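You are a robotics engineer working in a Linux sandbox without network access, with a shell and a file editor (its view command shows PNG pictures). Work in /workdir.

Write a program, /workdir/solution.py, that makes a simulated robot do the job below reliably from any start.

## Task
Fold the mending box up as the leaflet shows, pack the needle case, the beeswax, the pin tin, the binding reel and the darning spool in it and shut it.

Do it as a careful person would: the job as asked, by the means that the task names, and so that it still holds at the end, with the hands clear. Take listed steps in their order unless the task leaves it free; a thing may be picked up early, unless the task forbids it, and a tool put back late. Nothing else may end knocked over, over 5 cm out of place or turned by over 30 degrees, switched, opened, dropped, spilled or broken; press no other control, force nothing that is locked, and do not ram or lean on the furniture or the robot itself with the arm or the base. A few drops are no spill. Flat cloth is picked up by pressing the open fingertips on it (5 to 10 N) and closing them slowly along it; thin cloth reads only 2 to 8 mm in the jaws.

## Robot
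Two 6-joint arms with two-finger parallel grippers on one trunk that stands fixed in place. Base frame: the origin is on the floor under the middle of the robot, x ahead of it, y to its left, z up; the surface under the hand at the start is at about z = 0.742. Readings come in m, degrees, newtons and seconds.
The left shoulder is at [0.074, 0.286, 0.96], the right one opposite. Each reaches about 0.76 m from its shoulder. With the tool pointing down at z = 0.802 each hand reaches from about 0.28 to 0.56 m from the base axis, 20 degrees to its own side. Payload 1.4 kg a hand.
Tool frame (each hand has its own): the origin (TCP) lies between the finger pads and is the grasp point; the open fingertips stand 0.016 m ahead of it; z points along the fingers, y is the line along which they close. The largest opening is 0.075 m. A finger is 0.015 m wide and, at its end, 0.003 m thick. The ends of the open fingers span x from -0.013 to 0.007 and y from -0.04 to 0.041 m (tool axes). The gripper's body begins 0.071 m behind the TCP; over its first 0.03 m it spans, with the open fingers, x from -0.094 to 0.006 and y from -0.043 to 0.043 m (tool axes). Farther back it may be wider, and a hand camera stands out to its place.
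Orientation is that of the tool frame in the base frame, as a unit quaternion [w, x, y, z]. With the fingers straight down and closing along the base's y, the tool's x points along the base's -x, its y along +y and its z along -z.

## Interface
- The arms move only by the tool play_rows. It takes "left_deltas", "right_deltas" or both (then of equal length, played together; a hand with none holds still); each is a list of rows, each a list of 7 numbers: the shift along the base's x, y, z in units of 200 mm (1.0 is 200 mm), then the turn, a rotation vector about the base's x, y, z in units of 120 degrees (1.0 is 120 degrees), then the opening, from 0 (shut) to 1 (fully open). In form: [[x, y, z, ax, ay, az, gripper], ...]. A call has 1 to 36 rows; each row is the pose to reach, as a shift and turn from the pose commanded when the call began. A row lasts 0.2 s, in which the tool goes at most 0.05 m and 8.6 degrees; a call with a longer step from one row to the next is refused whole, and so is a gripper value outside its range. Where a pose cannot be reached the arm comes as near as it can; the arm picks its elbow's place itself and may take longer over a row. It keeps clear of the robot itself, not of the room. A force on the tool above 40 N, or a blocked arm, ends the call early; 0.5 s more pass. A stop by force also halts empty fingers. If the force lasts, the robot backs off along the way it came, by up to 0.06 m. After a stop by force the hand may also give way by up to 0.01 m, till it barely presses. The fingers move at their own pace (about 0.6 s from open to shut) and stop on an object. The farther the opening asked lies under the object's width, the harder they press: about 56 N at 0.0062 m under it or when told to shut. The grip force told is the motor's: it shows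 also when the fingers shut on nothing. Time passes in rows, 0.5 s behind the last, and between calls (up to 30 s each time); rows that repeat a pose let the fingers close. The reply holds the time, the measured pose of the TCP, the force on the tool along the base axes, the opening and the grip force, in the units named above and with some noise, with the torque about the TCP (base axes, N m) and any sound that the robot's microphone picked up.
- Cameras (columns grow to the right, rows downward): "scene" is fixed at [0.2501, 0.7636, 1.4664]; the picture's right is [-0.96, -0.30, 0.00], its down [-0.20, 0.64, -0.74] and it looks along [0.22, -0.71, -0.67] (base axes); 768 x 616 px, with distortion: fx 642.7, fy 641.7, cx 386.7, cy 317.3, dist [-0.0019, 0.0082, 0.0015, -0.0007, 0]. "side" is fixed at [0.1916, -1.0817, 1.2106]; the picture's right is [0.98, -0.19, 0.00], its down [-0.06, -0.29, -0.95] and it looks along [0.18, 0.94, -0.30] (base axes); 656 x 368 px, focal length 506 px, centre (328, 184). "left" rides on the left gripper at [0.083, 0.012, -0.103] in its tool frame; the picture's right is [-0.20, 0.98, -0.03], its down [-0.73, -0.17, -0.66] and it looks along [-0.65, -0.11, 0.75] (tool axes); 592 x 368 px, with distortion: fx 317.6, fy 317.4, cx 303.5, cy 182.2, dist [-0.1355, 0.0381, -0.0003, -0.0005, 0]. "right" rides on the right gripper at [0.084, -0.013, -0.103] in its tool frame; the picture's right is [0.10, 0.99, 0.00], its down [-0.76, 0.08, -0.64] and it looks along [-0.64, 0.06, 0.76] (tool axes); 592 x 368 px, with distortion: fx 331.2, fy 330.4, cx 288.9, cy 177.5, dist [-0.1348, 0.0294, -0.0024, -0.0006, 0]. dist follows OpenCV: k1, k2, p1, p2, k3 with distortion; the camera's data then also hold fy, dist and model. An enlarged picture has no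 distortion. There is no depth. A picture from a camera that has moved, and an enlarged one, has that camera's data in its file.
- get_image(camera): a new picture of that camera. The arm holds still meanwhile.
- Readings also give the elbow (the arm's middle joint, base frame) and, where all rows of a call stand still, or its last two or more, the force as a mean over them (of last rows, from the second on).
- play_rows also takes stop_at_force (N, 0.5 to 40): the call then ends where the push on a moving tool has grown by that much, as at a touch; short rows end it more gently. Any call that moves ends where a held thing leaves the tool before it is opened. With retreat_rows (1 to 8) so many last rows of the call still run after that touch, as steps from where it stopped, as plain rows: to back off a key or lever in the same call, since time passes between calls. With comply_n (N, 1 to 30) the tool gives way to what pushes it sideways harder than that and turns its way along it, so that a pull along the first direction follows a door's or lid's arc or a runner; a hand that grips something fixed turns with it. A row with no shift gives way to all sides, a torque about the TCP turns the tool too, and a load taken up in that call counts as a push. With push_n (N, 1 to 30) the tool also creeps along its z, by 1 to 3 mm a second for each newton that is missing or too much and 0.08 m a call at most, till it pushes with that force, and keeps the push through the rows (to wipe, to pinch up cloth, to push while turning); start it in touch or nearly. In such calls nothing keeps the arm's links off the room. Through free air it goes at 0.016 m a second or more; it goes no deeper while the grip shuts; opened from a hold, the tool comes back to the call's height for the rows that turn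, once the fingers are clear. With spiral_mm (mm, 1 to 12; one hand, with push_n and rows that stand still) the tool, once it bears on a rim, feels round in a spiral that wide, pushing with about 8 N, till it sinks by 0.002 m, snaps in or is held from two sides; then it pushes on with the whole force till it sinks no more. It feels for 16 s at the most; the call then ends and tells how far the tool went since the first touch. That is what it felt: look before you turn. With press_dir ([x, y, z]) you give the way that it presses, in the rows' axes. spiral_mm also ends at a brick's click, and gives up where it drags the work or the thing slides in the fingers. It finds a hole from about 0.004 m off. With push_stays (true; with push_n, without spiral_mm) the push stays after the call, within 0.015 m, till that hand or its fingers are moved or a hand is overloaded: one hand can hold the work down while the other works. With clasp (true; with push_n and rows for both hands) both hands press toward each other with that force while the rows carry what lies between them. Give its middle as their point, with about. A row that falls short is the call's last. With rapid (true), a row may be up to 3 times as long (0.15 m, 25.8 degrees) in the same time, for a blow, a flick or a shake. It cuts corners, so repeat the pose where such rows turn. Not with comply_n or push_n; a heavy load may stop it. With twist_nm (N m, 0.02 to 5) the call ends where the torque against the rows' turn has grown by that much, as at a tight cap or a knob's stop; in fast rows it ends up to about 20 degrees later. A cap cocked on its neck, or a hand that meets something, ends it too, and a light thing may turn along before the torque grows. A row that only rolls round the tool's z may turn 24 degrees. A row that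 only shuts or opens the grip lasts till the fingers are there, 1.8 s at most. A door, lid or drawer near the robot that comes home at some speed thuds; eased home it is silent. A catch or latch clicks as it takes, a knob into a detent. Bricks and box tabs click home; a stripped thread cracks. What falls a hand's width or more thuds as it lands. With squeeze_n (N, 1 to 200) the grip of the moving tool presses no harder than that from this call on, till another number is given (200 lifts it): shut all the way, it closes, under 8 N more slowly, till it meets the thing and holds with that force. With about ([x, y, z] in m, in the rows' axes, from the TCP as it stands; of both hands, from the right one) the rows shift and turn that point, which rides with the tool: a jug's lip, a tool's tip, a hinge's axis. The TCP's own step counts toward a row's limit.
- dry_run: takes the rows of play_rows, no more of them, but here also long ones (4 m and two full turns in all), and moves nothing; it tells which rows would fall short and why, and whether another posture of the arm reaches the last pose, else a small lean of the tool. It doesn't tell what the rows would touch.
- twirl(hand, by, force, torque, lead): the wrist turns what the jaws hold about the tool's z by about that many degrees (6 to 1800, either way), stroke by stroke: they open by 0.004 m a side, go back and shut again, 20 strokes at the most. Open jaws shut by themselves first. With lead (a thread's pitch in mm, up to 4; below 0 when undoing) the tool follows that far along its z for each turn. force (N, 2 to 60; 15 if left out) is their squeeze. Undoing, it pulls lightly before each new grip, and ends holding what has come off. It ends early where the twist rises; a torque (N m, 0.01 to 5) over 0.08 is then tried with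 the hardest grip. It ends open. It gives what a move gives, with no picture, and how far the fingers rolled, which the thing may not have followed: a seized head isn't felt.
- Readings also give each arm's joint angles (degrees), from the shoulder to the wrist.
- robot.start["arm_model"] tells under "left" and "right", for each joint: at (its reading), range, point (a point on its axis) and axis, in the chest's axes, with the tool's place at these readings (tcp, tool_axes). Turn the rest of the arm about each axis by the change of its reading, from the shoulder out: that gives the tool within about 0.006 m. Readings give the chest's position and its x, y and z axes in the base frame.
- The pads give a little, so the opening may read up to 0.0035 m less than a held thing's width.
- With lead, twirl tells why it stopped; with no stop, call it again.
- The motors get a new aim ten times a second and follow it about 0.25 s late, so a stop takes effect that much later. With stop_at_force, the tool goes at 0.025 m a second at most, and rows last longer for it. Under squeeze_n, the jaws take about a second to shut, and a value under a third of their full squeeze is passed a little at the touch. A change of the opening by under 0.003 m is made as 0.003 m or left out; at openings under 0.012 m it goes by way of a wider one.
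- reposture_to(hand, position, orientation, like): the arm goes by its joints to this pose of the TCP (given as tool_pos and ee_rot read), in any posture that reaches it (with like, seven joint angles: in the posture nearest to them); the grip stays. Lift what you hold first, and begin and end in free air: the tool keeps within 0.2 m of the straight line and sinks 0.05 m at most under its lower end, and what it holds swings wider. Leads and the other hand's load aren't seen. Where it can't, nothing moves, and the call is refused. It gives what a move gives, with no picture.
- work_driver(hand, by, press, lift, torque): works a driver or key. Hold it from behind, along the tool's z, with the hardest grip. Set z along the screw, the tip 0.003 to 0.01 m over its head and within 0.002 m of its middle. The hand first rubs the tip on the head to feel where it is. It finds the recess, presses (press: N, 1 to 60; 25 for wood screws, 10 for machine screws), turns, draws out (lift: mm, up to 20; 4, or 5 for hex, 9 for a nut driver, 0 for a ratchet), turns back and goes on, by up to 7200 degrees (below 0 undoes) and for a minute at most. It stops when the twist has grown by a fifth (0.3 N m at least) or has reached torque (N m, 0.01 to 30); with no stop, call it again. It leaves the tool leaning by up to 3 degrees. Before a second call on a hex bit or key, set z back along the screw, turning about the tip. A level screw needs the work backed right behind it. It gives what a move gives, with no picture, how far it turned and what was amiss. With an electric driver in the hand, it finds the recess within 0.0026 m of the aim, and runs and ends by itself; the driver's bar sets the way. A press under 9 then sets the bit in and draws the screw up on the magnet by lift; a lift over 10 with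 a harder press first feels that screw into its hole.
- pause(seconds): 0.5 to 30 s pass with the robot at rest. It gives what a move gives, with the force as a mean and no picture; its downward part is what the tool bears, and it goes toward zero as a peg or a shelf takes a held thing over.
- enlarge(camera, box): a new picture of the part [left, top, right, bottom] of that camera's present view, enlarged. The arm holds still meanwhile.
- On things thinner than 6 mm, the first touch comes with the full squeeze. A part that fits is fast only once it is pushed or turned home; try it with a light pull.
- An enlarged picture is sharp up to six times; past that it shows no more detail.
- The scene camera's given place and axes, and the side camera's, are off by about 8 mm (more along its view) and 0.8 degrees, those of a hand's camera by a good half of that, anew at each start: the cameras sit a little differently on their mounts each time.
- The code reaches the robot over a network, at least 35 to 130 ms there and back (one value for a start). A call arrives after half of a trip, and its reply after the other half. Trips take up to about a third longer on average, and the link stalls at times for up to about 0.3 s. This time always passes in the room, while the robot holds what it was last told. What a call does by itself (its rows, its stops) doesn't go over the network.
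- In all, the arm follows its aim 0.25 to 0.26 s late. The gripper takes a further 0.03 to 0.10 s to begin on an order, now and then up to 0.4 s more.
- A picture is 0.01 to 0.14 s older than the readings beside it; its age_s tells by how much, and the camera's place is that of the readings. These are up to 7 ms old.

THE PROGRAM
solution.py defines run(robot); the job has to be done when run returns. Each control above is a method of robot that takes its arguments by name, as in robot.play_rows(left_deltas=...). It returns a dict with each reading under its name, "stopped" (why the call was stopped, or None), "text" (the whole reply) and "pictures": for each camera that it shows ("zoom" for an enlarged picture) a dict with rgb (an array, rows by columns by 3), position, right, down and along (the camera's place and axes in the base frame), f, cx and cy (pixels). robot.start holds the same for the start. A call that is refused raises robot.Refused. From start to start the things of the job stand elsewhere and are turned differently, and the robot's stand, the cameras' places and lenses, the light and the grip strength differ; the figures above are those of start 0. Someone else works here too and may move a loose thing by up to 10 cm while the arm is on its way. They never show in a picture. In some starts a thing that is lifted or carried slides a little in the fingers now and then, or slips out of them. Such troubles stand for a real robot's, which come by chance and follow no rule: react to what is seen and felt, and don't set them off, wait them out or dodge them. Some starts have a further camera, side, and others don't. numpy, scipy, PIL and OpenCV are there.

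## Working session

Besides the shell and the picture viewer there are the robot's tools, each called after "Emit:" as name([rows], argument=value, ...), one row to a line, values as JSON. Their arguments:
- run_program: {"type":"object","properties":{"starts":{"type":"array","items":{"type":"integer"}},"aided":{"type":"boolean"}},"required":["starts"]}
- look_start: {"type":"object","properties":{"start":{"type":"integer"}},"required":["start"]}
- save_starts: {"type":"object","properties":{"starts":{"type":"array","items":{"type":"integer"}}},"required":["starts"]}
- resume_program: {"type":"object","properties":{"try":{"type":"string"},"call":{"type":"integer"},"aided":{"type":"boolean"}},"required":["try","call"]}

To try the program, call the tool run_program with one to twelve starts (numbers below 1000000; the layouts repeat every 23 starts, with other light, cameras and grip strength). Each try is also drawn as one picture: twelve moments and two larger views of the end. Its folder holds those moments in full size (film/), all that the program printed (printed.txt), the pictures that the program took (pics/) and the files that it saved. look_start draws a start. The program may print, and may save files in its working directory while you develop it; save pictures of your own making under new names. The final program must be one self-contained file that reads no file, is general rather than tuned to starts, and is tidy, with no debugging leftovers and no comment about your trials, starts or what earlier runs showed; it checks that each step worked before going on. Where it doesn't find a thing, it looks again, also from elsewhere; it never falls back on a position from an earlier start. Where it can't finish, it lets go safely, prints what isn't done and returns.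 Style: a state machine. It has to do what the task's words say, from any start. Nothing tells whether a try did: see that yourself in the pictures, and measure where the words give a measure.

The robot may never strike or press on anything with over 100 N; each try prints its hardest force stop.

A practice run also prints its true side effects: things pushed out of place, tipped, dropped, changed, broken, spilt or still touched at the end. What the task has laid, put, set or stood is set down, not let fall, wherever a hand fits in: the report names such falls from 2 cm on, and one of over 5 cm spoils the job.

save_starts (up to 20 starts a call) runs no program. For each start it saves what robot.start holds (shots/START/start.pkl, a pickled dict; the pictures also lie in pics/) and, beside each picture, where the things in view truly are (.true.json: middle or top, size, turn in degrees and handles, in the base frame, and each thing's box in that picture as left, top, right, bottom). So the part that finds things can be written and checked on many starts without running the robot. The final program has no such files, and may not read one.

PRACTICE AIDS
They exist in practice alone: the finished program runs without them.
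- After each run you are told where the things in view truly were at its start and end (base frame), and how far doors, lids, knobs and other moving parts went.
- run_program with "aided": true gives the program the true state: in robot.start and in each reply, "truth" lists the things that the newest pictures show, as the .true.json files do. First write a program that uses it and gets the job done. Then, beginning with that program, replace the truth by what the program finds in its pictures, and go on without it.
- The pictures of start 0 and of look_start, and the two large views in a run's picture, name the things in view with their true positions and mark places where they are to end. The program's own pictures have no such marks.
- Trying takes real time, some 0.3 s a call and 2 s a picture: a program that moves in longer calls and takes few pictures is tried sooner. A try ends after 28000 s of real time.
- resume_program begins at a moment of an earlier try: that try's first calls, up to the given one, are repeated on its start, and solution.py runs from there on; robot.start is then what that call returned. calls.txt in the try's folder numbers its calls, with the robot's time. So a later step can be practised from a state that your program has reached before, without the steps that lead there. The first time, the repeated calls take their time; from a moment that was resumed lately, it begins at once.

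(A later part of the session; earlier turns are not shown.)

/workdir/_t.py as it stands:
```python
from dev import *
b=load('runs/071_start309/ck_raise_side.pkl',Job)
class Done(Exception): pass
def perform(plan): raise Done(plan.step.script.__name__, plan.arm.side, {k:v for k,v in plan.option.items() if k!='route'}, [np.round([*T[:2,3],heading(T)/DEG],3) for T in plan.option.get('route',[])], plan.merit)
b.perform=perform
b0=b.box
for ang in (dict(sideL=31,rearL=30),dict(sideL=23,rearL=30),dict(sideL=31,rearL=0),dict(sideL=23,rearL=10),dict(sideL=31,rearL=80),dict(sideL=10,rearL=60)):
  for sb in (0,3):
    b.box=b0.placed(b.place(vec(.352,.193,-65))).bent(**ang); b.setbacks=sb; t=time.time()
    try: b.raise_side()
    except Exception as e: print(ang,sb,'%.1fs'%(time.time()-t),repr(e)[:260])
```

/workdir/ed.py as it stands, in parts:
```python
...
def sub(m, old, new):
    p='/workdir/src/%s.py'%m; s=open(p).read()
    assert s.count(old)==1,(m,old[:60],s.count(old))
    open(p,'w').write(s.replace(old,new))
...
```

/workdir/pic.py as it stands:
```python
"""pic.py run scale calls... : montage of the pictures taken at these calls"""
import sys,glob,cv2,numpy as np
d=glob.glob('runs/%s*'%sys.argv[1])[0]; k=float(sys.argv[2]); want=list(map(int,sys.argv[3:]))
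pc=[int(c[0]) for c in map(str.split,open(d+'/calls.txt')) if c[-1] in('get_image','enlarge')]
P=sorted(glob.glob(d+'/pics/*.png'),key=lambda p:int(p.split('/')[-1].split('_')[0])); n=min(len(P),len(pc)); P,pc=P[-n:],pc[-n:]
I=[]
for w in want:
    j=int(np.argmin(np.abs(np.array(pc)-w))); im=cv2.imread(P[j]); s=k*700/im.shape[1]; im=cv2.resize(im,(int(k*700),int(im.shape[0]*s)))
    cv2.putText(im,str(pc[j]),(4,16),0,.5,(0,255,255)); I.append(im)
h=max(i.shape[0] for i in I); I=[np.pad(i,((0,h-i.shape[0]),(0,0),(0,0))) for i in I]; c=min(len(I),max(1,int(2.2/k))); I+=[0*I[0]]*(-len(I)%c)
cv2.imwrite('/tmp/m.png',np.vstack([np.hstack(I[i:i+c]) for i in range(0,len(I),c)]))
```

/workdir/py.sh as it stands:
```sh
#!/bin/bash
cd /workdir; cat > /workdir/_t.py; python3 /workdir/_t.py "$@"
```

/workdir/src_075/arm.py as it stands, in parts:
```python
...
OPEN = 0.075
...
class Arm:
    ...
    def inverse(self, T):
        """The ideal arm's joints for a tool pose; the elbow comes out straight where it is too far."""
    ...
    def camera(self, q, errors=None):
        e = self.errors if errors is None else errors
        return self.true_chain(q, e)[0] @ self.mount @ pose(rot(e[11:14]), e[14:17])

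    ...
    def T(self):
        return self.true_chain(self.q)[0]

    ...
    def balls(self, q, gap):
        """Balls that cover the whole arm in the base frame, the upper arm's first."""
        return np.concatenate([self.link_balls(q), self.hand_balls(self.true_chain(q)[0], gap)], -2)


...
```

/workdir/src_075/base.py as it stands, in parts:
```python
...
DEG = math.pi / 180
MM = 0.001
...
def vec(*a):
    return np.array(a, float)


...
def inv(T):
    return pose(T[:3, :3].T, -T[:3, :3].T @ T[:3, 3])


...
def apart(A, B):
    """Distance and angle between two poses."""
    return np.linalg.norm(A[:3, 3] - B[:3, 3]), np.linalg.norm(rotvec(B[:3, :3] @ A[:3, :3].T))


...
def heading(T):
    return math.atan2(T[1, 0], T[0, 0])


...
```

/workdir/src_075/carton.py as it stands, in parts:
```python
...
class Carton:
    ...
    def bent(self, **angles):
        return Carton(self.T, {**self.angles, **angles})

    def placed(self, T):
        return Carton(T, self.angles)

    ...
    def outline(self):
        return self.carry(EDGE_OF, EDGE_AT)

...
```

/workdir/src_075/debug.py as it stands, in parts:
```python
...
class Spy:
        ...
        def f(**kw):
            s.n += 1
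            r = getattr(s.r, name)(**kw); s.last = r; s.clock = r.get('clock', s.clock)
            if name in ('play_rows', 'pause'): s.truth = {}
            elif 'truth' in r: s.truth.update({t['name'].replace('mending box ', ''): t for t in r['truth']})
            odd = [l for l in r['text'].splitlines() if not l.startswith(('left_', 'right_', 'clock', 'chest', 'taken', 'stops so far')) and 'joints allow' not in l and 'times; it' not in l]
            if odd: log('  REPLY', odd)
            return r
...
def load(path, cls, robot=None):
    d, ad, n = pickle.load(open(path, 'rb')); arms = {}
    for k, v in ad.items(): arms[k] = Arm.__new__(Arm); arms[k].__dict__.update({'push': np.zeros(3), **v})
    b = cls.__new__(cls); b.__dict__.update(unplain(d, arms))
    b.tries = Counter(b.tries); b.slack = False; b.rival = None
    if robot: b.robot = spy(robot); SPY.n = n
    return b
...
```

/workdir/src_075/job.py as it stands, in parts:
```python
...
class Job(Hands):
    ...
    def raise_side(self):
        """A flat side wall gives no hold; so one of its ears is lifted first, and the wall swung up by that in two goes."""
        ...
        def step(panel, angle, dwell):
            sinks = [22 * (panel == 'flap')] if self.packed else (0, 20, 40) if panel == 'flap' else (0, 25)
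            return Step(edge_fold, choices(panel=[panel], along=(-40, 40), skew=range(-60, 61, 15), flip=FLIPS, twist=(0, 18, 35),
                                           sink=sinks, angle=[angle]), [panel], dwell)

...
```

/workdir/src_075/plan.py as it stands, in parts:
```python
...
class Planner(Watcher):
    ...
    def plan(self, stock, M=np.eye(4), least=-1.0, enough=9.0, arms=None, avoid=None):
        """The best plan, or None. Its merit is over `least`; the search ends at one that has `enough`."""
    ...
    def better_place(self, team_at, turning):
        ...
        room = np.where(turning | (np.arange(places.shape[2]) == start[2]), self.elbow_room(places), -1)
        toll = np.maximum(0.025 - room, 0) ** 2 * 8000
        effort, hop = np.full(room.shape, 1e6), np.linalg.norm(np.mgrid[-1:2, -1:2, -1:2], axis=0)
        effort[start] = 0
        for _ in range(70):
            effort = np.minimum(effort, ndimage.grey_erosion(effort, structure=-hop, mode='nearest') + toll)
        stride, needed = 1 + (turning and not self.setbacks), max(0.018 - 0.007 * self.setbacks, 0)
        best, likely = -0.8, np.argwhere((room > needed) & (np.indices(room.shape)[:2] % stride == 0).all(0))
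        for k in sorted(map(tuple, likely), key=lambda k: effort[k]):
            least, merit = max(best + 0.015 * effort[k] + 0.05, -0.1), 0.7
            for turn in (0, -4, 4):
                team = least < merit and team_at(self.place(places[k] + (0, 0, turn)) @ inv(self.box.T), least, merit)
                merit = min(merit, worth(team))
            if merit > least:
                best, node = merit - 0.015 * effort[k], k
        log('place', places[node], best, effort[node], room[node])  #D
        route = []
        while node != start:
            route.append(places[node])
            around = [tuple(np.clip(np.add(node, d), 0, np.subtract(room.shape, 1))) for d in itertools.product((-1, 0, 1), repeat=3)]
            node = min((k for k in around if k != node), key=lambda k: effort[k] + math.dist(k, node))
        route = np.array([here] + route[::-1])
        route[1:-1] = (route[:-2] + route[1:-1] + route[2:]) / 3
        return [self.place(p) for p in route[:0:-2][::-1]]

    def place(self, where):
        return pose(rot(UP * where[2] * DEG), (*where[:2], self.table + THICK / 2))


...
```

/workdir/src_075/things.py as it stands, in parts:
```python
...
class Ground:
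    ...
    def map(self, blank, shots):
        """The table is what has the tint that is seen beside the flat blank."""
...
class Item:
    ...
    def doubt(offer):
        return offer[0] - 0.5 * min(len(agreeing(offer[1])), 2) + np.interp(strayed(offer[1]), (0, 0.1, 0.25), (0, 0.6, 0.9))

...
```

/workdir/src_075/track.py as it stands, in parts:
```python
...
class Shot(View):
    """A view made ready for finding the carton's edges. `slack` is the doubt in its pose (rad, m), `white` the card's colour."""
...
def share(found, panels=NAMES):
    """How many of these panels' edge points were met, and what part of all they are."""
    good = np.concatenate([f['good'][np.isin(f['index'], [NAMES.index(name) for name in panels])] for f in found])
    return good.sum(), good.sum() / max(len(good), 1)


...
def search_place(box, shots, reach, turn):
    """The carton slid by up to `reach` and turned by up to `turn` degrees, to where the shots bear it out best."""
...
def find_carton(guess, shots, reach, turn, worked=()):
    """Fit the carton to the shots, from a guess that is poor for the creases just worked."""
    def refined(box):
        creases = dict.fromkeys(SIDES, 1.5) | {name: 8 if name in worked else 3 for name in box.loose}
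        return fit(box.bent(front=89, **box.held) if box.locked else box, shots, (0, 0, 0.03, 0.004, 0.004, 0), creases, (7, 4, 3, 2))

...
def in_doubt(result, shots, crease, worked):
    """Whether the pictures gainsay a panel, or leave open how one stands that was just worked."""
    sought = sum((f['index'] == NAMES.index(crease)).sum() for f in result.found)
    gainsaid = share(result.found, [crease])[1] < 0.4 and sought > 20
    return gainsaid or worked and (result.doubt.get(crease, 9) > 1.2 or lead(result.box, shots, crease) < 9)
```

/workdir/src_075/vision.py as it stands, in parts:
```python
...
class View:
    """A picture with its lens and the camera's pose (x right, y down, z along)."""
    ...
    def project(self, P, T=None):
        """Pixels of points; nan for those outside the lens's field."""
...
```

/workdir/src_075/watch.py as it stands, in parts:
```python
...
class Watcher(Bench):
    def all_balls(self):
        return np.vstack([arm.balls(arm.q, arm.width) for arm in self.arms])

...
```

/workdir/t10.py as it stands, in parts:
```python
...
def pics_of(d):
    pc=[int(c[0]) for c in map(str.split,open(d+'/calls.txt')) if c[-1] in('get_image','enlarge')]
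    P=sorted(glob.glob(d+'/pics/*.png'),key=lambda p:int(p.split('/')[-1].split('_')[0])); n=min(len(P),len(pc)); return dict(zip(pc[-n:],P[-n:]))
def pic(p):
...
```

```bash
cd /workdir && ./lg.sh 080_start332 60 260 170 | head -30; sed -n '206,243p' src/watch.py; grep -n "def hand_shot" -B18 -A10 src/watch.py; grep -n "^def find_carton" -B52 -A50 src/track.py | cut -d- -f2- | cut -c1-150
```

```text
[69] items 5
[69] SAVED raise_side
[72] == ear_lift left ear=rearL flip=1 misses=0 0.86
[76] glance 627 1.00 ERR 0.1mm 0.0 
[84] . lift err [-1.28 1.68 -0.68] F 3.5 w 29.9 rearL=64/68
[91] survey (0.312 0.234 -84) rearL=29 735 0.96 ERR 0.3mm 0.1 
[91] == side_fold left ear=rearL twist=36 skew=-5 flip=-1 angle=85 backward=0 0.56
[95] glance 623 0.95 ERR 0.2mm 0.1 
[100] REPLY ['stopped in row 2 (left hand): the held thing left the tool; the commanded pose is now the measured one']
[102] . grip err [ 7.94 -5.55 14.33] F 0.0 w 2.4 sideL=22/0
[104] . bend err [ 6.75 -5.82 12.29] F 0.0 w 2.7 rearL=55/29 sideL=67/85
[110] survey (0.345 0.205 -67) sideL=32 rearL=30 746 0.96 ERR 1.0mm 0.0 
[113] == ear_lift left ear=rearR flip=-1 misses=0 0.5
[117] glance 769 0.94 ERR 0.6mm 0.1 
[124] . lift err [ 1.78 5.58 -2.69] F 3.5 w 30.2 rearR=58/68
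[131] survey (0.346 0.204 -67) rearR=26 752 0.97 ERR 0.2mm 0.1 
[132] END | TRUE [0.351, 0.203, 0.734] -67.0 0 rearL=29.8 sideL=31.7

    def survey(self, *worked):
        """Find the carton with the arms out of the way, looking from more sides while it or a crease just worked is in doubt."""
        self.park(*self.arms)
        guess, extra = self.box, []
        shots = self.views_of(guess.outline(), 0.04)
        for bearing, reach, turn in ((None, 0.14, 40), (-2.0, 0.14, 40), (2.0, 0.2, 180), (math.pi, 0, 0), (None, 0, 0)):
            result = find_carton(guess, shots + extra, 0.032, 12, worked)
            if share(result.found)[1] < 0.7 and reach:
                wide = self.views_of(guess.outline(), reach) + extra
                moved = search_place(guess, wide, reach, turn)
                if (np.dot(apart(moved.T, result.box.T), (1, 0.1)) > 0.01
                        and credit(moved, wide).sum() > credit(guess.placed(result.box.T), wide).sum()):
                    guess, shots = moved, self.views_of(moved.outline(), 0.04)
                    result = find_carton(guess, shots + extra, 0.012, 4, worked)
            count, part = share(result.found)
            unsure = [name for name in result.box.loose if in_doubt(result, shots + extra, name, name in worked)]
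            check_box(self, result, shots + extra, guess, worked, unsure)  #D
            if count > 120 and part > 0.7 and result.doubt['floor'] < 1.5 and not unsure or len(extra) == 4:
                break
            self.rival = result.box
            extra += self.view_from(result.box.outline()[EDGE_OF == NAMES.index(unsure[0])].mean(0) if unsure
                                    else result.box.at(0, 40), 0.28, bearing)
        if count < 80 or part < 0.5:
            raise Stuck('the box is not to be made out')
        self.adopt(result.box)
        mend_box(self)  #D

    def glance(self, *arms):
        """Make sure, with the hands at the work, that the carton has stayed where it was."""
        shots = self.views_of(self.box.outline(), 0.02) + [self.hand_shot(arm) for arm in arms]
        result = fit(self.box, shots, (0, 0, 0.02, 0.003, 0.003, 0), dict.fromkeys(NAMES[1:], 0.5), (6, 4, 3, 2))
        count, part = share(result.found)
        check_box(self, result, shots, self.box, 'glance', [])  #D
        if count > 50 and part > 0.55:
            self.adopt(result.box)
        elif sum(len(f['good']) for f in result.found) > 100 and part < 0.45:
            raise Stuck('the box has been moved')
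1-
2-
3-# ---------------------------------------------------------------------------------------------
4-# Looking: calibration on the flat blank, then keeping track of the carton and the items
5-# ---------------------------------------------------------------------------------------------
6-
7-
8-class Watcher(Bench):
9-    def all_balls(self):
10-        return np.vstack([arm.balls(arm.q, arm.width) for arm in self.arms])
11-
12:    def hand_shot(self, arm):
13-        pic = self.robot.get_image(camera=arm.side)['pictures'][arm.side]
14-        return Shot(pic, arm.camera(arm.q), self.all_balls(), (0.25 * DEG, MM), self.white.get(arm.side))
15-
16-    def fixed_shot(self, camera, points=None):
17-        """A fixed camera's picture, enlarged round the points if there are any."""
18-        view = self.fixed[camera]
19-        if points is None:
20-            pic = self.robot.get_image(camera=camera)['pictures'][camera]
21-        else:
22-            U, size = np.nan_to_num(view.project(points)), vec(view.w, view.h)
        ij = np.round(EDGE_AT[IS_CUT] @ R.T / cell).astype(int)
        pattern[ij[:, 0], ij[:, 1]] = -(EDGE_OUT[IS_CUT] @ R.T)[:, :2]
        score = np.fft.irfft2((spectrum * np.conj(np.fft.rfft2(pattern, axes=(0, 1)))).sum(2), X.shape)
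        k = np.unravel_index(score.argmax(), X.shape)
        if score[k] > best[0]:
            best = score[k], Carton(pose(R, (X[k], Y[k], height)))
    return best[1]


def search_place(box, shots, reach, turn):
    """The carton slid by up to `reach` and turned by up to `turn` degrees, to where the shots bear it out best."""
    steps = np.arange(-reach, reach + MM, 4 * MM)
    shifts = np.array([(x, y, 0) for x in steps for y in steps if math.hypot(x, y) < reach + MM])
    best = (-np.inf, None)
    for yaw in np.arange(-turn, turn + 1, 2) * DEG:
        turned, score = box.placed(box.T @ pose(rot(UP * yaw))), -np.linalg.norm(shifts, axis=1) * 10 - abs(yaw)
        for shot in shots:
            index, flat, _, n, _ = (part[::3] for part in shot.edges(turned, shot.T, masked=False))
            score += shot.backing(shot.project(turned.carry(index, flat) + shifts[:, None]), n).sum(1)
        if score.max() > best[0]:
            best = score.max(), turned.placed(shifted(turned.T, shifts[score.argmax()]))
    return best[1]


def credit(box, shots):
    """For each panel, by how much the edges that the shots bear out outweigh those that they lack. Edges that coincide count as one."""
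    total = np.zeros(len(NAMES))
    for shot in shots:
        index, flat, U, n, _ = shot.edges(box, shot.T)
        span = 6 * MM * shot.f[0] / np.linalg.norm(box.carry(index, flat) - shot.T[:3, 3], axis=1)
        crowd = np.maximum(1 - cdist(U, U) / np.maximum(span, 8), 0).sum(0) / np.maximum(span, 8) * span
        total += np.bincount(index, (shot.backing(U, n) - 0.25) / np.maximum(crowd / 1.6, 1), len(NAMES))
    return total


def search_angles(box, shots, *creases):
    """The carton with one or two creases at the angles that the shots bear out best."""
    def moved(other):
        return np.abs(other.stack - box.stack).max((1, 2)) > 0

    def worth(other):
        if (other.outline()[moved(other)[EDGE_OF], 2] < box.T[2, 3] - 5 * MM).any():
            return -np.inf
        return credit(other, shots).sum() - min(sum(abs(other[crease] - box[crease]) for crease in creases) / 8, 4)

    low, high = (-25, 135) if len(creases) == 1 else (-5, 100)
    grids = [[angle for angle in box[crease] + np.arange(-144, 145, 4 if crease == creases[-1] else 8) if low < angle < high]
             for crease in creases]
    best = max([box] + [box.bent(**dict(zip(creases, angles))) for angles in itertools.product(*grids)], key=worth)
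    return best if credit(best, shots)[moved(best)].sum() > 3 else box


224:def find_carton(guess, shots, reach, turn, worked=()):
    """Fit the carton to the shots, from a guess that is poor for the creases just worked."""
    def refined(box):
        creases = dict.fromkeys(SIDES, 1.5) | {name: 8 if name in worked else 3 for name in box.loose}
        return fit(box.bent(front=89, **box.held) if box.locked else box, shots, (0, 0, 0.03, 0.004, 0.004, 0), creases, (7, 4, 3, 2))

    box = search_place(guess, shots, reach, turn)
    for creases in [worked[:2]] * (len(worked) > 1) + [[crease] for crease in worked]:
        if creases[0] in box.loose:
            box = search_angles(box, shots, *creases)
    result = refined(box)
    box = result.box
    for crease in NAMES[1:]:
        if crease in box.loose and share(result.found, [crease])[1] < 0.5:
            box = search_angles(box, shots, crease)
    return result if box.angles == result.box.angles else refined(box)


def lead(box, shots, crease):
    """By how much the shots bear out a crease's angle better than any quite different one."""
    rivals = [box.bent(**{crease: angle}) for angle in range(0, 105, 4) if abs(angle - box[crease]) > 20]
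    return credit(box, shots).sum() - max(credit(rival, shots).sum() for rival in rivals)


def in_doubt(result, shots, crease, worked):
    """Whether the pictures gainsay a panel, or leave open how one stands that was just worked."""
    sought = sum((f['index'] == NAMES.index(crease)).sum() for f in result.found)
    gainsaid = share(result.found, [crease])[1] < 0.4 and sought > 20
    return gainsaid or worked and (result.doubt.get(crease, 9) > 1.2 or lead(result.box, shots, crease) < 9)
```

```bash
cd /workdir && sed -n '22,32p' src/watch.py; cat runs/077_start332/pics/132_left.json | head -c 700; cat > replay.py <<'EOF'
from dev import *
import json
def pic_at(run,call):
    d=glob.glob('runs/%s*'%run)[0]
    pc=[int(c[0]) for c in map(str.split,open(d+'/calls.txt')) if c[-1] in('get_image','enlarge')]
    P=sorted(glob.glob(d+'/pics/*.png'),key=lambda p:int(p.split('/')[-1].split('_')[0])); n=min(len(P),len(pc)); P,pc=P[-n:],pc[-n:]
    p=P[pc.index(call)]; j=json.load(open(p[:-3]+'json')); j['rgb']=cv2.imread(p)[...,::-1].copy(); return j
EOF
./py.sh <<'EOF'
from replay import *
print({k:v for k,v in pic_at('077_start332',106).items() if k!='rgb'})
EOF
```

```text
            U, size = np.nan_to_num(view.project(points)), vec(view.w, view.h)
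            half = size * np.clip(((np.ptp(U, axis=0) + 30) / size).max(), 0.2, 0.95) / 2
            middle = np.clip((U.max(0) + U.min(0)) / 2, half, size - half)
            pic = self.robot.enlarge(camera=camera, box=[int(v) for v in (*(middle - half), *(middle + half))])['pictures']['zoom']
        return Shot(pic, view.T, self.all_balls(), (0.05 * DEG, MM), self.white.get(camera))

    def register(self, camera):
        """Find a fixed camera's true pose from the flat blank. Tells whether it sees enough of it."""
        for points in (None, self.box.outline()):
            shot = self.fixed_shot(camera, points)
            shot.slack = np.repeat((0.8 * DEG, 20 * MM), 3)
{"position": [0.2498, 0.266, 1.0455], "right": [-0.5883, 0.8083, -0.0225], "down": [0.8065, 0.5886, 0.0552], "along": [0.0578, 0.0143, -0.9982], "f": 387.3, "cx": 310.6, "cy": 178.5, "fy": 388.3, "dist": [-0.1871, 0.0488, -0.0002, -0.0003, 0], "model": "radial", "age_s": 0.035}{'position': [0.447, 1.0986, 1.6203], 'right': [-0.9986, -0.0529, 0.0], 'down': [-0.0325, 0.6139, -0.7887], 'along': [0.0417, -0.7876, -0.6147], 'f': 1506.2, 'cx': 232.0, 'cy': 61.3, 'age_s': 0.09}
```

```bash
cd /workdir && grep -n "def camera" -A8 src/arm.py; grep -n "self.mount" src/arm.py src/bench.py | head; grep -n "def reach" -A22 src/arm.py; grep -n "class View" -A14 src/base.py
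```

```text
130:    def camera(self, q, errors=None):
131-        e = self.errors if errors is None else errors
132-        return self.true_chain(q, e)[0] @ self.mount @ pose(rot(e[11:14]), e[14:17])
133-
134-    @property
135-    def T(self):
136-        return self.true_chain(self.q)[0]
137-
138-    @property
src/arm.py:47:        self.mount = inv(self.reading) @ View(start['pictures'][side]).T
src/arm.py:132:        return self.true_chain(q, e)[0] @ self.mount @ pose(rot(e[11:14]), e[14:17])
src/arm.py:161:        lens = self.mount[:3, 3] / MM - 12 * self.mount[:3, 2]
118:    def reach(self, T):
119-        """The joint readings at which the real tool has this pose."""
120-        T = inv(self.faults(self.q)[1]) @ T
121-        q = self.inverse(T)
122-        for _ in range(3):
123-            q = self.inverse(shifted(T, -self.amends(q)[0]))
124-        return q - self.faults(q - self.faults(q)[0])[0]
125-
126-    def spare(self, q):
127-        """How far the joints are from their limits."""
128-        return np.minimum(q - self.low, self.high - q).min(-1)
129-
130-    def camera(self, q, errors=None):
131-        e = self.errors if errors is None else errors
132-        return self.true_chain(q, e)[0] @ self.mount @ pose(rot(e[11:14]), e[14:17])
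133-
134-    @property
135-    def T(self):
136-        return self.true_chain(self.q)[0]
137-
138-    @property
139-    def aim(self):
140-        return self.true_chain(self.goal)[0]
```

```bash
cd /workdir && cat >> replay.py <<'EOF'
def shot_at(b,run,call):
    pic=pic_at(run,call); v=View(pic)
    for c,w in b.fixed.items():
        if np.linalg.norm(w.T[:3,3]-v.T[:3,3])<.08: return Shot(pic,w.T,b.all_balls(),(0.05*DEG,MM),b.white.get(c))
    arm=min(b.arms,key=lambda a:abs(View(b.lenses[a.side]).f[0]-v.f[0]))
    q=arm.inverse(v.T@inv(arm.mount))
    return Shot(pic,arm.camera(q),arm.balls(q,OPEN),(0.25*DEG,MM),b.white.get(arm.side))
def brief(box): return '(%.3f %.3f %.0f) '%(*box.T[:2,3],heading(box.T)/DEG)+' '.join('%s=%.0f'%kv for kv in box.angles.items() if abs(kv[1])>2)
EOF
./py.sh <<'EOF'
from replay import *
b=load('runs/080_start332/ck_raise_side.pkl',Job); R='077_start332'
guess=b.box.bent(sideL=46,rearL=30); worked=('sideL','rearL')
S=[shot_at(b,R,c) for c in (106,107,109,112)]
for n in (2,3,4):
    r=find_carton(guess,S[:n],.032,12,worked); print(n,brief(r.box),share(r.found),r.doubt['floor'],[k for k in r.box.loose if in_doubt(r,S[:n],k,k in worked)])
m=search_place(guess,S[:2],.14,40); print(brief(m))
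g=r.box
S=[shot_at(b,R,c) for c in (129,130)]
r=find_carton(g,S,.032,12,()); print(brief(r.box),share(r.found))
EOF
sed -n '84,95p' runs/077_start332/calls.txt | tr '\n' ';'
```

```text
2 (0.351 0.205 -65) sideL=31 rearL=30 top=3 (np.int64(754), np.float64(0.9703989703989704)) 1.2316935618003284 []
3 (0.350 0.205 -65) sideL=32 earL=-4 earR=-8 rearL=5 (np.int64(817), np.float64(0.7855769230769231)) 1.0512151049991894 ['earL', 'earR', 'rearL']
4 (0.343 0.218 -68) sideL=45 sideR=-20 earL=-3 earR=3 rearL=11 rearR=7 wingL=3 (np.int64(393), np.float64(0.307752545027408)) 1.234611291053916 ['sideL', 'sideR', 'earL', 'earR', 'rearL', 'rearR', 'front', 'inner', 'back']
(0.352 0.205 -66) sideL=46 rearL=30
(0.346 0.193 -65) sideL=53 earL=-4 top=2 (np.int64(719), np.float64(0.8370197904540163))
84 189.1 s play_rows;85 190.4 s play_rows;86 195.9 s play_rows;87 196.0 s enlarge;88 196.2 s enlarge;89 200.7 s play_rows;90 200.8 s enlarge;91 201.0 s enlarge;92 201.1 s get_image;93 202.4 s play_rows;94 203.2 s play_rows;95 204.1 s play_rows;
```

```bash
cd /workdir && grep -n "def read" -A12 src/arm.py; ./py.sh <<'EOF'
from replay import *
b=load('runs/080_start332/ck_raise_side.pkl',Job)
print([View(b.lenses[a.side]).f for a in b.arms])
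for f in sorted(glob.glob('runs/080_start332/look*')):
    d=pickle.load(open(f,'rb')); n=int(f[-8:-4])
    if len(d['shots'])>2:
        s=shot_at(b,'080_start332',n); print(n,np.divide(apart(s.T,d['shots'][-1]['d']['T']),(MM,DEG)))
R='077_start332'
S=[shot_at(b,R,c) for c in (106,107,109,112)]
r=find_carton(b.box.bent(sideL=46,rearL=30),S[:2],.032,12,('sideL','rearL'))
I=[]
for s in S[2:]:
    im=s.rgb[...,::-1].copy()
    for u in np.nan_to_num(s.project(r.box.outline())): cv2.circle(im,tuple(int(x) for x in np.clip(u,-9,999)),1,(0,0,255),-1)
    I.append(im)
cv2.imwrite('/tmp/m.png',np.hstack(I))
EOF
```

```text
52:    def read(self, reply):
53-        if self.side + '_tool_pos' in reply:
54-            w, x, y, z = reply[self.side + '_ee_rot']
55-            self.reading = pose(Rot.from_quat([x, y, z, w]).as_matrix(), reply[self.side + '_tool_pos'])
56-            self.q = self.inverse(self.reading)
57-            self.width = reply[self.side + '_grip_width']
58-
59-    def restart(self):
60-        """Take the present reading as what was last commanded."""
61-        self.command, self.goal = self.reading.copy(), self.q.copy()
62-        self.slip, self.bias, self.push = np.zeros(6), np.zeros(3), np.zeros(3)
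63-
64-    def chain(self, q):
[array([387.3, 388.3]), array([342.4, 343.2])]
76 [0.506 0.099]
95 [0.825 0.21 ]
117 [0.099 0.125]
```

View /tmp/m.png

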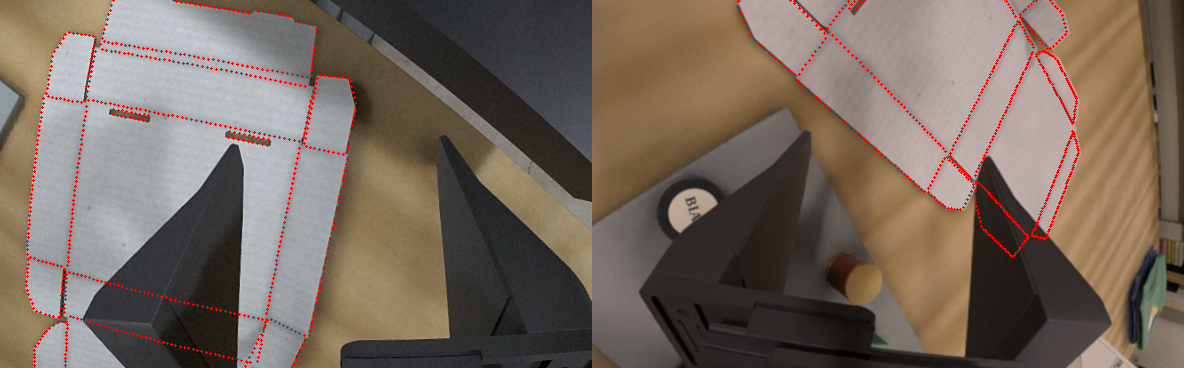

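```bash
cd /workdir && ./py.sh <<'EOF'
from replay import *
b=load('runs/080_start332/ck_raise_side.pkl',Job)
class Done(Exception): pass
def perform(plan): raise Done(plan.step.script.__name__, plan.arm.side, {k:v for k,v in plan.option.items() if k!='route'}, [np.round([*T[:2,3],heading(T)/DEG],3).tolist() for T in plan.option.get('route',[])], round(plan.merit,2))
b.perform=perform
b0=b.box
for y in (.205,.193):
 for ang in (dict(sideL=31,rearL=30),dict(sideL=53),dict(sideL=32,rearL=5,earL=-4,earR=-8),dict(sideL=45,sideR=-20,rearL=11,rearR=7),dict(sideL=31,rearL=30,sideR=-3)):
  for sb in (0,3):
    b.box=b0.placed(b.place(vec(.346,y,-65))).bent(**ang); b.setbacks=sb; t=time.time()
    try: b.raise_side()
    except Exception as e: print(y,ang,sb,'%.1fs'%(time.time()-t),repr(e)[:200])
EOF
tail -5 log.txt
```

```text
0.205 {'sideL': 31, 'rearL': 30} 0 0.4s Done('ear_lift', 'left', {'ear': 'rearR', 'flip': -1, 'misses': 0}, [], np.float64(0.35))
0.205 {'sideL': 31, 'rearL': 30} 3 0.4s Done('ear_lift', 'left', {'ear': 'rearR', 'flip': -1, 'misses': 0}, [], np.float64(0.32))
0.205 {'sideL': 53} 0 0.4s Done('ear_lift', 'left', {'ear': 'rearR', 'flip': -1, 'misses': 0}, [], np.float64(0.35))
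0.205 {'sideL': 53} 3 0.4s Done('ear_lift', 'left', {'ear': 'rearR', 'flip': -1, 'misses': 0}, [], np.float64(0.32))
0.205 {'sideL': 32, 'rearL': 5, 'earL': -4, 'earR': -8} 0 0.3s Done('ear_lift', 'left', {'ear': 'rearR', 'flip': -1, 'misses': 0}, [], np.float64(0.35))
0.205 {'sideL': 32, 'rearL': 5, 'earL': -4, 'earR': -8} 3 0.3s Done('ear_lift', 'left', {'ear': 'rearR', 'flip': -1, 'misses': 0}, [], np.float64(0.32))
0.205 {'sideL': 45, 'sideR': -20, 'rearL': 11, 'rearR': 7} 0 1.0s Done('carrying', 'left', {'panel': 'sideL', 'along': 40, 'angle': 50, 'skew': 0, 'flip': -1}, [[0.34, 0.2, -80.0]], np.float64(0.97))
0.205 {'sideL': 45, 'sideR': -20, 'rearL': 11, 'rearR': 7} 3 1.1s Done('carrying', 'left', {'panel': 'sideL', 'along': 40, 'angle': 50, 'skew': 0, 'flip': -1}, [[0.32, 0.22, -72.5]], np.float64(0.96))
0.205 {'sideL': 31, 'rearL': 30, 'sideR': -3} 0 2.2s Done('carrying', 'left', {'panel': 'sideL', 'along': 40, 'angle': 66, 'skew': 0, 'flip': -1}, [[0.34, 0.2, -80.0]], np.float64(0.77))
0.205 {'sideL': 31, 'rearL': 30, 'sideR': -3} 3 2.5s Done('carrying', 'left', {'panel': 'sideL', 'along': 40, 'angle': 50, 'skew': 0, 'flip': -1}, [[0.34, 0.22, -65.0]], np.float64(0.72))
0.193 {'sideL': 31, 'rearL': 30} 0 2.0s Cramped('there is no room for the hands')
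0.193 {'sideL': 31, 'rearL': 30} 3 2.2s Cramped('there is no room for the hands')
0.193 {'sideL': 53} 0 2.2s Cramped('there is no room for the hands')
0.193 {'sideL': 53} 3 2.4s Cramped('there is no room for the hands')
0.193 {'sideL': 32, 'rearL': 5, 'earL': -4, 'earR': -8} 0 2.0s Cramped('there is no room for the hands')
0.193 {'sideL': 32, 'rearL': 5, 'earL': -4, 'earR': -8} 3 2.1s Cramped('there is no room for the hands')
0.193 {'sideL': 45, 'sideR': -20, 'rearL': 11, 'rearR': 7} 0 0.9s Done('carrying', 'left', {'panel': 'sideL', 'along': 40, 'angle': 50, 'skew': 0, 'flip': -1}, [[0.34, 0.2, -80.0]], np.float64(0.97))
0.193 {'sideL': 45, 'sideR': -20, 'rearL': 11, 'rearR': 7} 3 1.0s Done('carrying', 'left', {'panel': 'sideL', 'along': 40, 'angle': 50, 'skew': 0, 'flip': -1}, [[0.32, 0.22, -72.5]], np.float64(0.96))
0.193 {'sideL': 31, 'rearL': 30, 'sideR': -3} 0 1.9s Done('carrying', 'left', {'panel': 'sideL', 'along': 40, 'angle': 66, 'skew': 0, 'flip': -1}, [[0.34, 0.2, -80.0]], np.float64(0.77))
0.193 {'sideL': 31, 'rearL': 30, 'sideR': -3} 3 2.5s Done('carrying', 'left', {'panel': 'sideL', 'along': 40, 'angle': 50, 'skew': 0, 'flip': -1}, [[0.34, 0.22, -65.0]], np.float64(0.72))
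 place [  0.34   0.2  -65.  ] 0.64 0.0 0.03
 place [  0.34   0.2  -80.  ] 0.67 2.0 0.04
 place [  0.32   0.22 -72.5 ] 0.66 1.73 0.06
 place [  0.34   0.2  -80.  ] 0.67 2.0 0.04
 place [  0.34   0.22 -65.  ] 0.66 1.0 0.05
```

```bash
cd /workdir && cat ed.py && ./py.sh <<'EOF'
from ed import *
sub('plan', """        for k in sorted(map(tuple, likely), key=lambda k: effort[k]):
            least, merit = max(best + 0.015 * effort[k] + 0.05, -0.1), 0.7""",
"""        price = 0.015 * np.where(effort < 1.5, 10, effort)  # Right beside a poor place there is little leeway.
        for k in sorted(map(tuple, likely), key=lambda k: price[k]):
            least, merit = max(best + price[k] + 0.05, -0.1), 0.7""")
sub('plan', "best, node = merit - 0.015 * effort[k], k", "best, node = merit - price[k], k")
sub('plan', """        route = []
        while node != start:""", """        route = [places[node]] if best > -0.8 and node == start and math.dist(places[node], here) > 4 * MM else []
        while node != start:""")
sub('track', """    result = refined(box)
    box = result.box
""", """    result = refined(box)
    if turn > 4 and np.dot(apart(box.T, result.box.T), (1, 0.1)) > 0.008:  # The creases have been sought in the wrong place.
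        return find_carton(guess.placed(result.box.T), shots, reach / 2, turn / 2, worked)
    box = result.box
""")
EOF
grep -n "place'" src/plan.py; sed -n '207,335p' src/ways.py | sed -n '42,130p'; awk '$1>=900' runs/077_start328/calls.txt | awk '{printf "%s%s ", (NR%10==1? "["$1":"int($2)"]":""), substr($4,1,2)}'
```

```text
"""tiny patch helpers"""
def sub(m, old, new):
    p='/workdir/src/%s.py'%m; s=open(p).read()
    assert s.count(old)==1,(m,old[:60],s.count(old))
    open(p,'w').write(s.replace(old,new))
def between(m, a, b, new):
    p='/workdir/src/%s.py'%m; s=open(p).read()
    i=s.index(a); j=s.index(b,i) if b else len(s)
    open(p,'w').write(s[:i]+new+s[j:])
154:        log('place', places[node], best, effort[node], room[node])  #D
def edge_fold(box, panel, along, skew, flip, twist, sink, angle):
    """Take a wing or the flap by its faces and bend it to this angle, while the lid sinks by `sink` degrees.

    A steep lid sinks beforehand, or the carton would slide away from under the bend.
    """
    m = hand_of(panel)
    spot, inward = ((along, 279.5), (0, -1)) if panel == 'flap' else ((m * 103, 205 + along / 2), (-m, 0))

    def held(phase, bend, low):
        state = rocked(box.bent(**{panel: bend}), 'back', low)
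        return Station(phase, gripping(state, panel, spot, inward, skew, flip), 0.0, state, [panel])

    start, rest, early = box[panel] + twist, max(resting(angle), box[panel]) + 5, np.clip(box['back'] + box['lid'] - 55, 0, sink)
    way = straddling(box, panel, held('bend', start, 0).T, spot, 0.034, 0.035)[0]
    way += [held('bend', *both) for both in np.linspace((start, early), (angle, sink), 6)]
    way += [held('ease', *both) for both in np.linspace((angle, sink), (rest, 0), 4)[1:]]
    return way + releasing(way[-1], 0.045), abs(skew) / 250 + sink / 250 + twist / 300


def spanning(box, upper, lower, skew, flip):
    """Tool pose and opening that put one fingertip on each of two points, which lie one behind the other."""
    x, y = -flip * box.along(1, 0), flip * unit(upper - lower)
    R = rot(flip * y * skew * DEG) @ np.column_stack([x, y, np.cross(x, y)])
    return pose(R, (upper + lower) / 2 - R @ (TIP - vec(0.006, 0, 0) * np.sign(skew) * flip)), np.linalg.norm(upper - lower)


def steadying(box, depth, skew, flip):
    """Hold the tray down and back while the lid comes over: one fingertip on top of the front wall, one before it."""
    T, gap = spanning(box, box.at(0, -71.5, 44.5), box.at(0, -78, 44.5 - depth), skew, flip)
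    touch, after = ['front', 'top', 'inner', 'earL', 'earR'], box.bent(back=90, lid=58)

    def at(phase, y, z, state=box, push=(0, 0)):
        return Station(phase, shifted(T, box.along(0, y, z) * MM), gap, state, touch, box.along(0, *push))

    return [at('over', -35, 25), at('near', -14, 4), at('meet', 0, 4), at('meet', 0, 0, box, (0, -5)), at('hold', 0, 0, after, (6, -18)),
            at('leave', 0, 0, after), at('leave', -20, 12, after)], abs(skew) / 120 + abs(depth - 10) / 20


def lid_push(box, x, tilt, bearing, roll):
    """Shut fingertips bring the lid up and over, and then stand behind the back wall."""
    R = leaning(box, tilt, bearing, roll)

    def at(phase, back, lid, depth):
        state = box.bent(back=back, lid=lid)
        T = bearing_on(R, 0, (1, -1), state, 'lid', (x, 263.2), depth * MM)
        return Station(phase, T, 0.0, state, ['lid', 'flap'], state.along(0, 0, 220 / (143 - depth), 'lid'))

    first = at('near', box['back'], box['lid'], 20)._replace(push=np.zeros(3))
    clear = shifted(first.T, box.along(0, 0.018))
    way = [first._replace(phase='over', T=shifted(clear, box.along(0, 0.025, 0.03))), first._replace(T=clear)]
    way += [at('raise', *stage, 20) for stage in ((48, 8), (60, 15), (72, 20), (80, 28)) if sum(stage) > box['back'] + box['lid']]
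    way += [at('lower', *stage) for stage in ((85, 32, 55), (90, 34, 85), (90, 42, 88), (90, 50, 90), (90, 58, 90))]
    state = box.bent(back=90, lid=62)
    T = shifted(bearing_on(R, 0, (1, -1), state, 'back', (x, 119.7), 0.01), box.along(0, -0.002))
    behind, touch = shifted(T, box.along(0, 0.015)), ['lid', 'back', 'rearL', 'rearR']
    way += [Station('round', P, 0.0, state, touch)
            for P in (shifted(way[-1].T, box.along(0, 0.012, 0.012)), shifted(behind, 0.035 * UP), behind)]
    state = state.bent(lid=90, flap=90)
    return way + [Station('brace', T, 0.0, state, touch, box.along(0, -1)), Station('leave', behind, 0.0, state, touch),
                  Station('leave', backed(behind, 0.05), 0.0, state)], abs(x) / 150 + abs(bearing - 180) / 300


def tucking(box, x, skew, flip):
    """One fingertip holds the lid down, the other bends the flap in and leads it behind the front wall."""
    def at(phase, lid, flap, upper, lower, force):
        state = box.bent(back=90, lid=lid, flap=flap)
        T, gap = spanning(box, state.at(x, 119.7 + upper, -1.5, 'lid'), state.at(x, 119.7 + lower[0], lower[1], 'lid'), skew, flip)
        return Station(phase, T, gap, state, ['lid', 'flap', 'top', 'inner', 'front', 'earL', 'earR'], state.along(0, *force, 'lid'))

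    def bending(phase, lid, flap, clear=0):
        lower = 143.5 + (24 * math.cos(flap * DEG) + 1.5) / math.sin(flap * DEG) + clear
        return at(phase, lid, flap, min(lower - 36, 131), (lower, 24), (-max(0, flap - box['flap']) ** 0.5 / 2, 1.3))

    first = bending('hold', 62, box['flap'], 4)
    above = first._replace(box=first.box.bent(lid=58), push=np.zeros(3))
    way = [above._replace(phase='over', T=shifted(first.T, 0.055 * UP)),
           above._replace(phase='near', T=shifted(first.T, 0.028 * UP)), first]
    way += [bending('tuck', *stage) for stage in ((63, 70), (65, 91), (68, 106), (72, 116), (78.5, 110)) if stage[1] > box['flap']]
    way += [at('free', lid, 97, 100, lower, (0, 2)) for lid, *lower in ((80, 145, 17), (82, 152, 8), (82, 152, -4))]
    way += [at('shut', 90, 90, 100, (151, -4), (0, 4)), at('press', 90, 90, 100, (151, -4), (0, 12))]
    eased = way[-1]._replace(phase='ease', push=np.zeros(3))
    return way + [eased, eased._replace(phase='leave', T=shifted(eased.T, 0.05 * UP))], abs(x) / 150 + abs(skew) / 150


def round_item(box, item, yaw, tilt, gap):
    """Stations that come down to an item from above the walls."""
    R = item.T[:3, :3] @ aimed(-UP, level_axes(yaw * DEG)[0]) @ rot(vec(0, tilt * DEG, 0))
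    T = tip_at(R, item.T[:3, 3] + UP * item.size[2] / 2 + 2 * MM * R[:, 0])
[900:1593]pl pl pl pl pl pl pl pl pl pl [910:1603]pl pl pl pa pl pl pl pl en en [920:1635]pl ge pl ge en en pl ge pl en [930:1703]en ge pl pl pl pl pl pl pl pl [940:1714]pl pl pl en en pl en en ge pl [950:1731]pl pl pl pl pl pl pl pl pl pl [960:1749]pl en en pl en en ge pl pl pl [970:1764]pl pl pl pl pl en en pl en en [980:1782]ge pl pl pl pl pl pl pl pl pl [990:1794]pl pl en en pl en en ge pl pl [1000:1815]pl pl pl pl pl pl pl pl pl en [1010:1830]en pl en en ge pl pl pl pl pl [1020:1845]pl en en ge pl pl pl pl pl pl [1030:1855]pl pl pl pl pl pl pl pl pl pl [1040:1871]pl pl pl pl en en pl en en ge [1050:1888]pl pl pl pl pl pl pl pl pl pl [1060:1902]pl en en pl en en ge pl pl pl [1070:1915]pl pl pl pl pl en en pl en en [1080:1930]ge pl pl pl pl pl pl pl pl pl [1090:1943]pl pl en en pl en en ge pl pl [1100:1957]pl pl pl pl pl pl pl en en pl [1110:1975]en en ge pl pl pl pl pl pl pl [1120:1985]en en ge pl pl pl pl pl pl pl [1130:1996]pl pl pl pl pl pl pl pl pl pl [1140:2012]pl pl pl en en pl en en ge pl [1150:2030]pl pl pl pl pl pl en en ge pl [1160:2040]pl pl pl pl pl pl pl pl pl pl [1170:2055]pl pl pl pl pl pl pl en en pl [1180:2077]en en ge pl pl pl pl pl pl en [1190:2086]en ge pl pl pl pl pl pl pl pl [1200:2096]pl pl pl pl pl pl pl pl pl pl [1210:2112]pl pl en en pl en en ge pl pl [1220:2129]pl pl pl en en ge pl pl pl pl [1230:2141]pl pl pl pl pl pl pl pl pl pl [1240:2157]pl pl pl pl en en pl pl pl 
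```

```bash
cd /workdir && awk '$1>=840 && $1<900' runs/077_start328/calls.txt | awk '{printf "%s%s ", (NR%10==1? "["$1":"int($2)"]":""), substr($4,1,2)}'; python3 pic.py 077_start328 0.55 871 872 876 886 918 919 921 923 927 1044 1045 1049 1143 1144 1244 1245
```

```text
[840:1528]en en ge pl pl pl pl pl pl pl [850:1539]en en ge pl pl pl pl pl pl pl [860:1551]pl pl pl pl pl pl pl pl en en [870:1563]ge pl en en ge pl pl pl pl pl [880:1575]pl pl pl pl pl pl pl pl pl pl [890:1584]pl pl pl pl pl pl pl pl pl pl 
```

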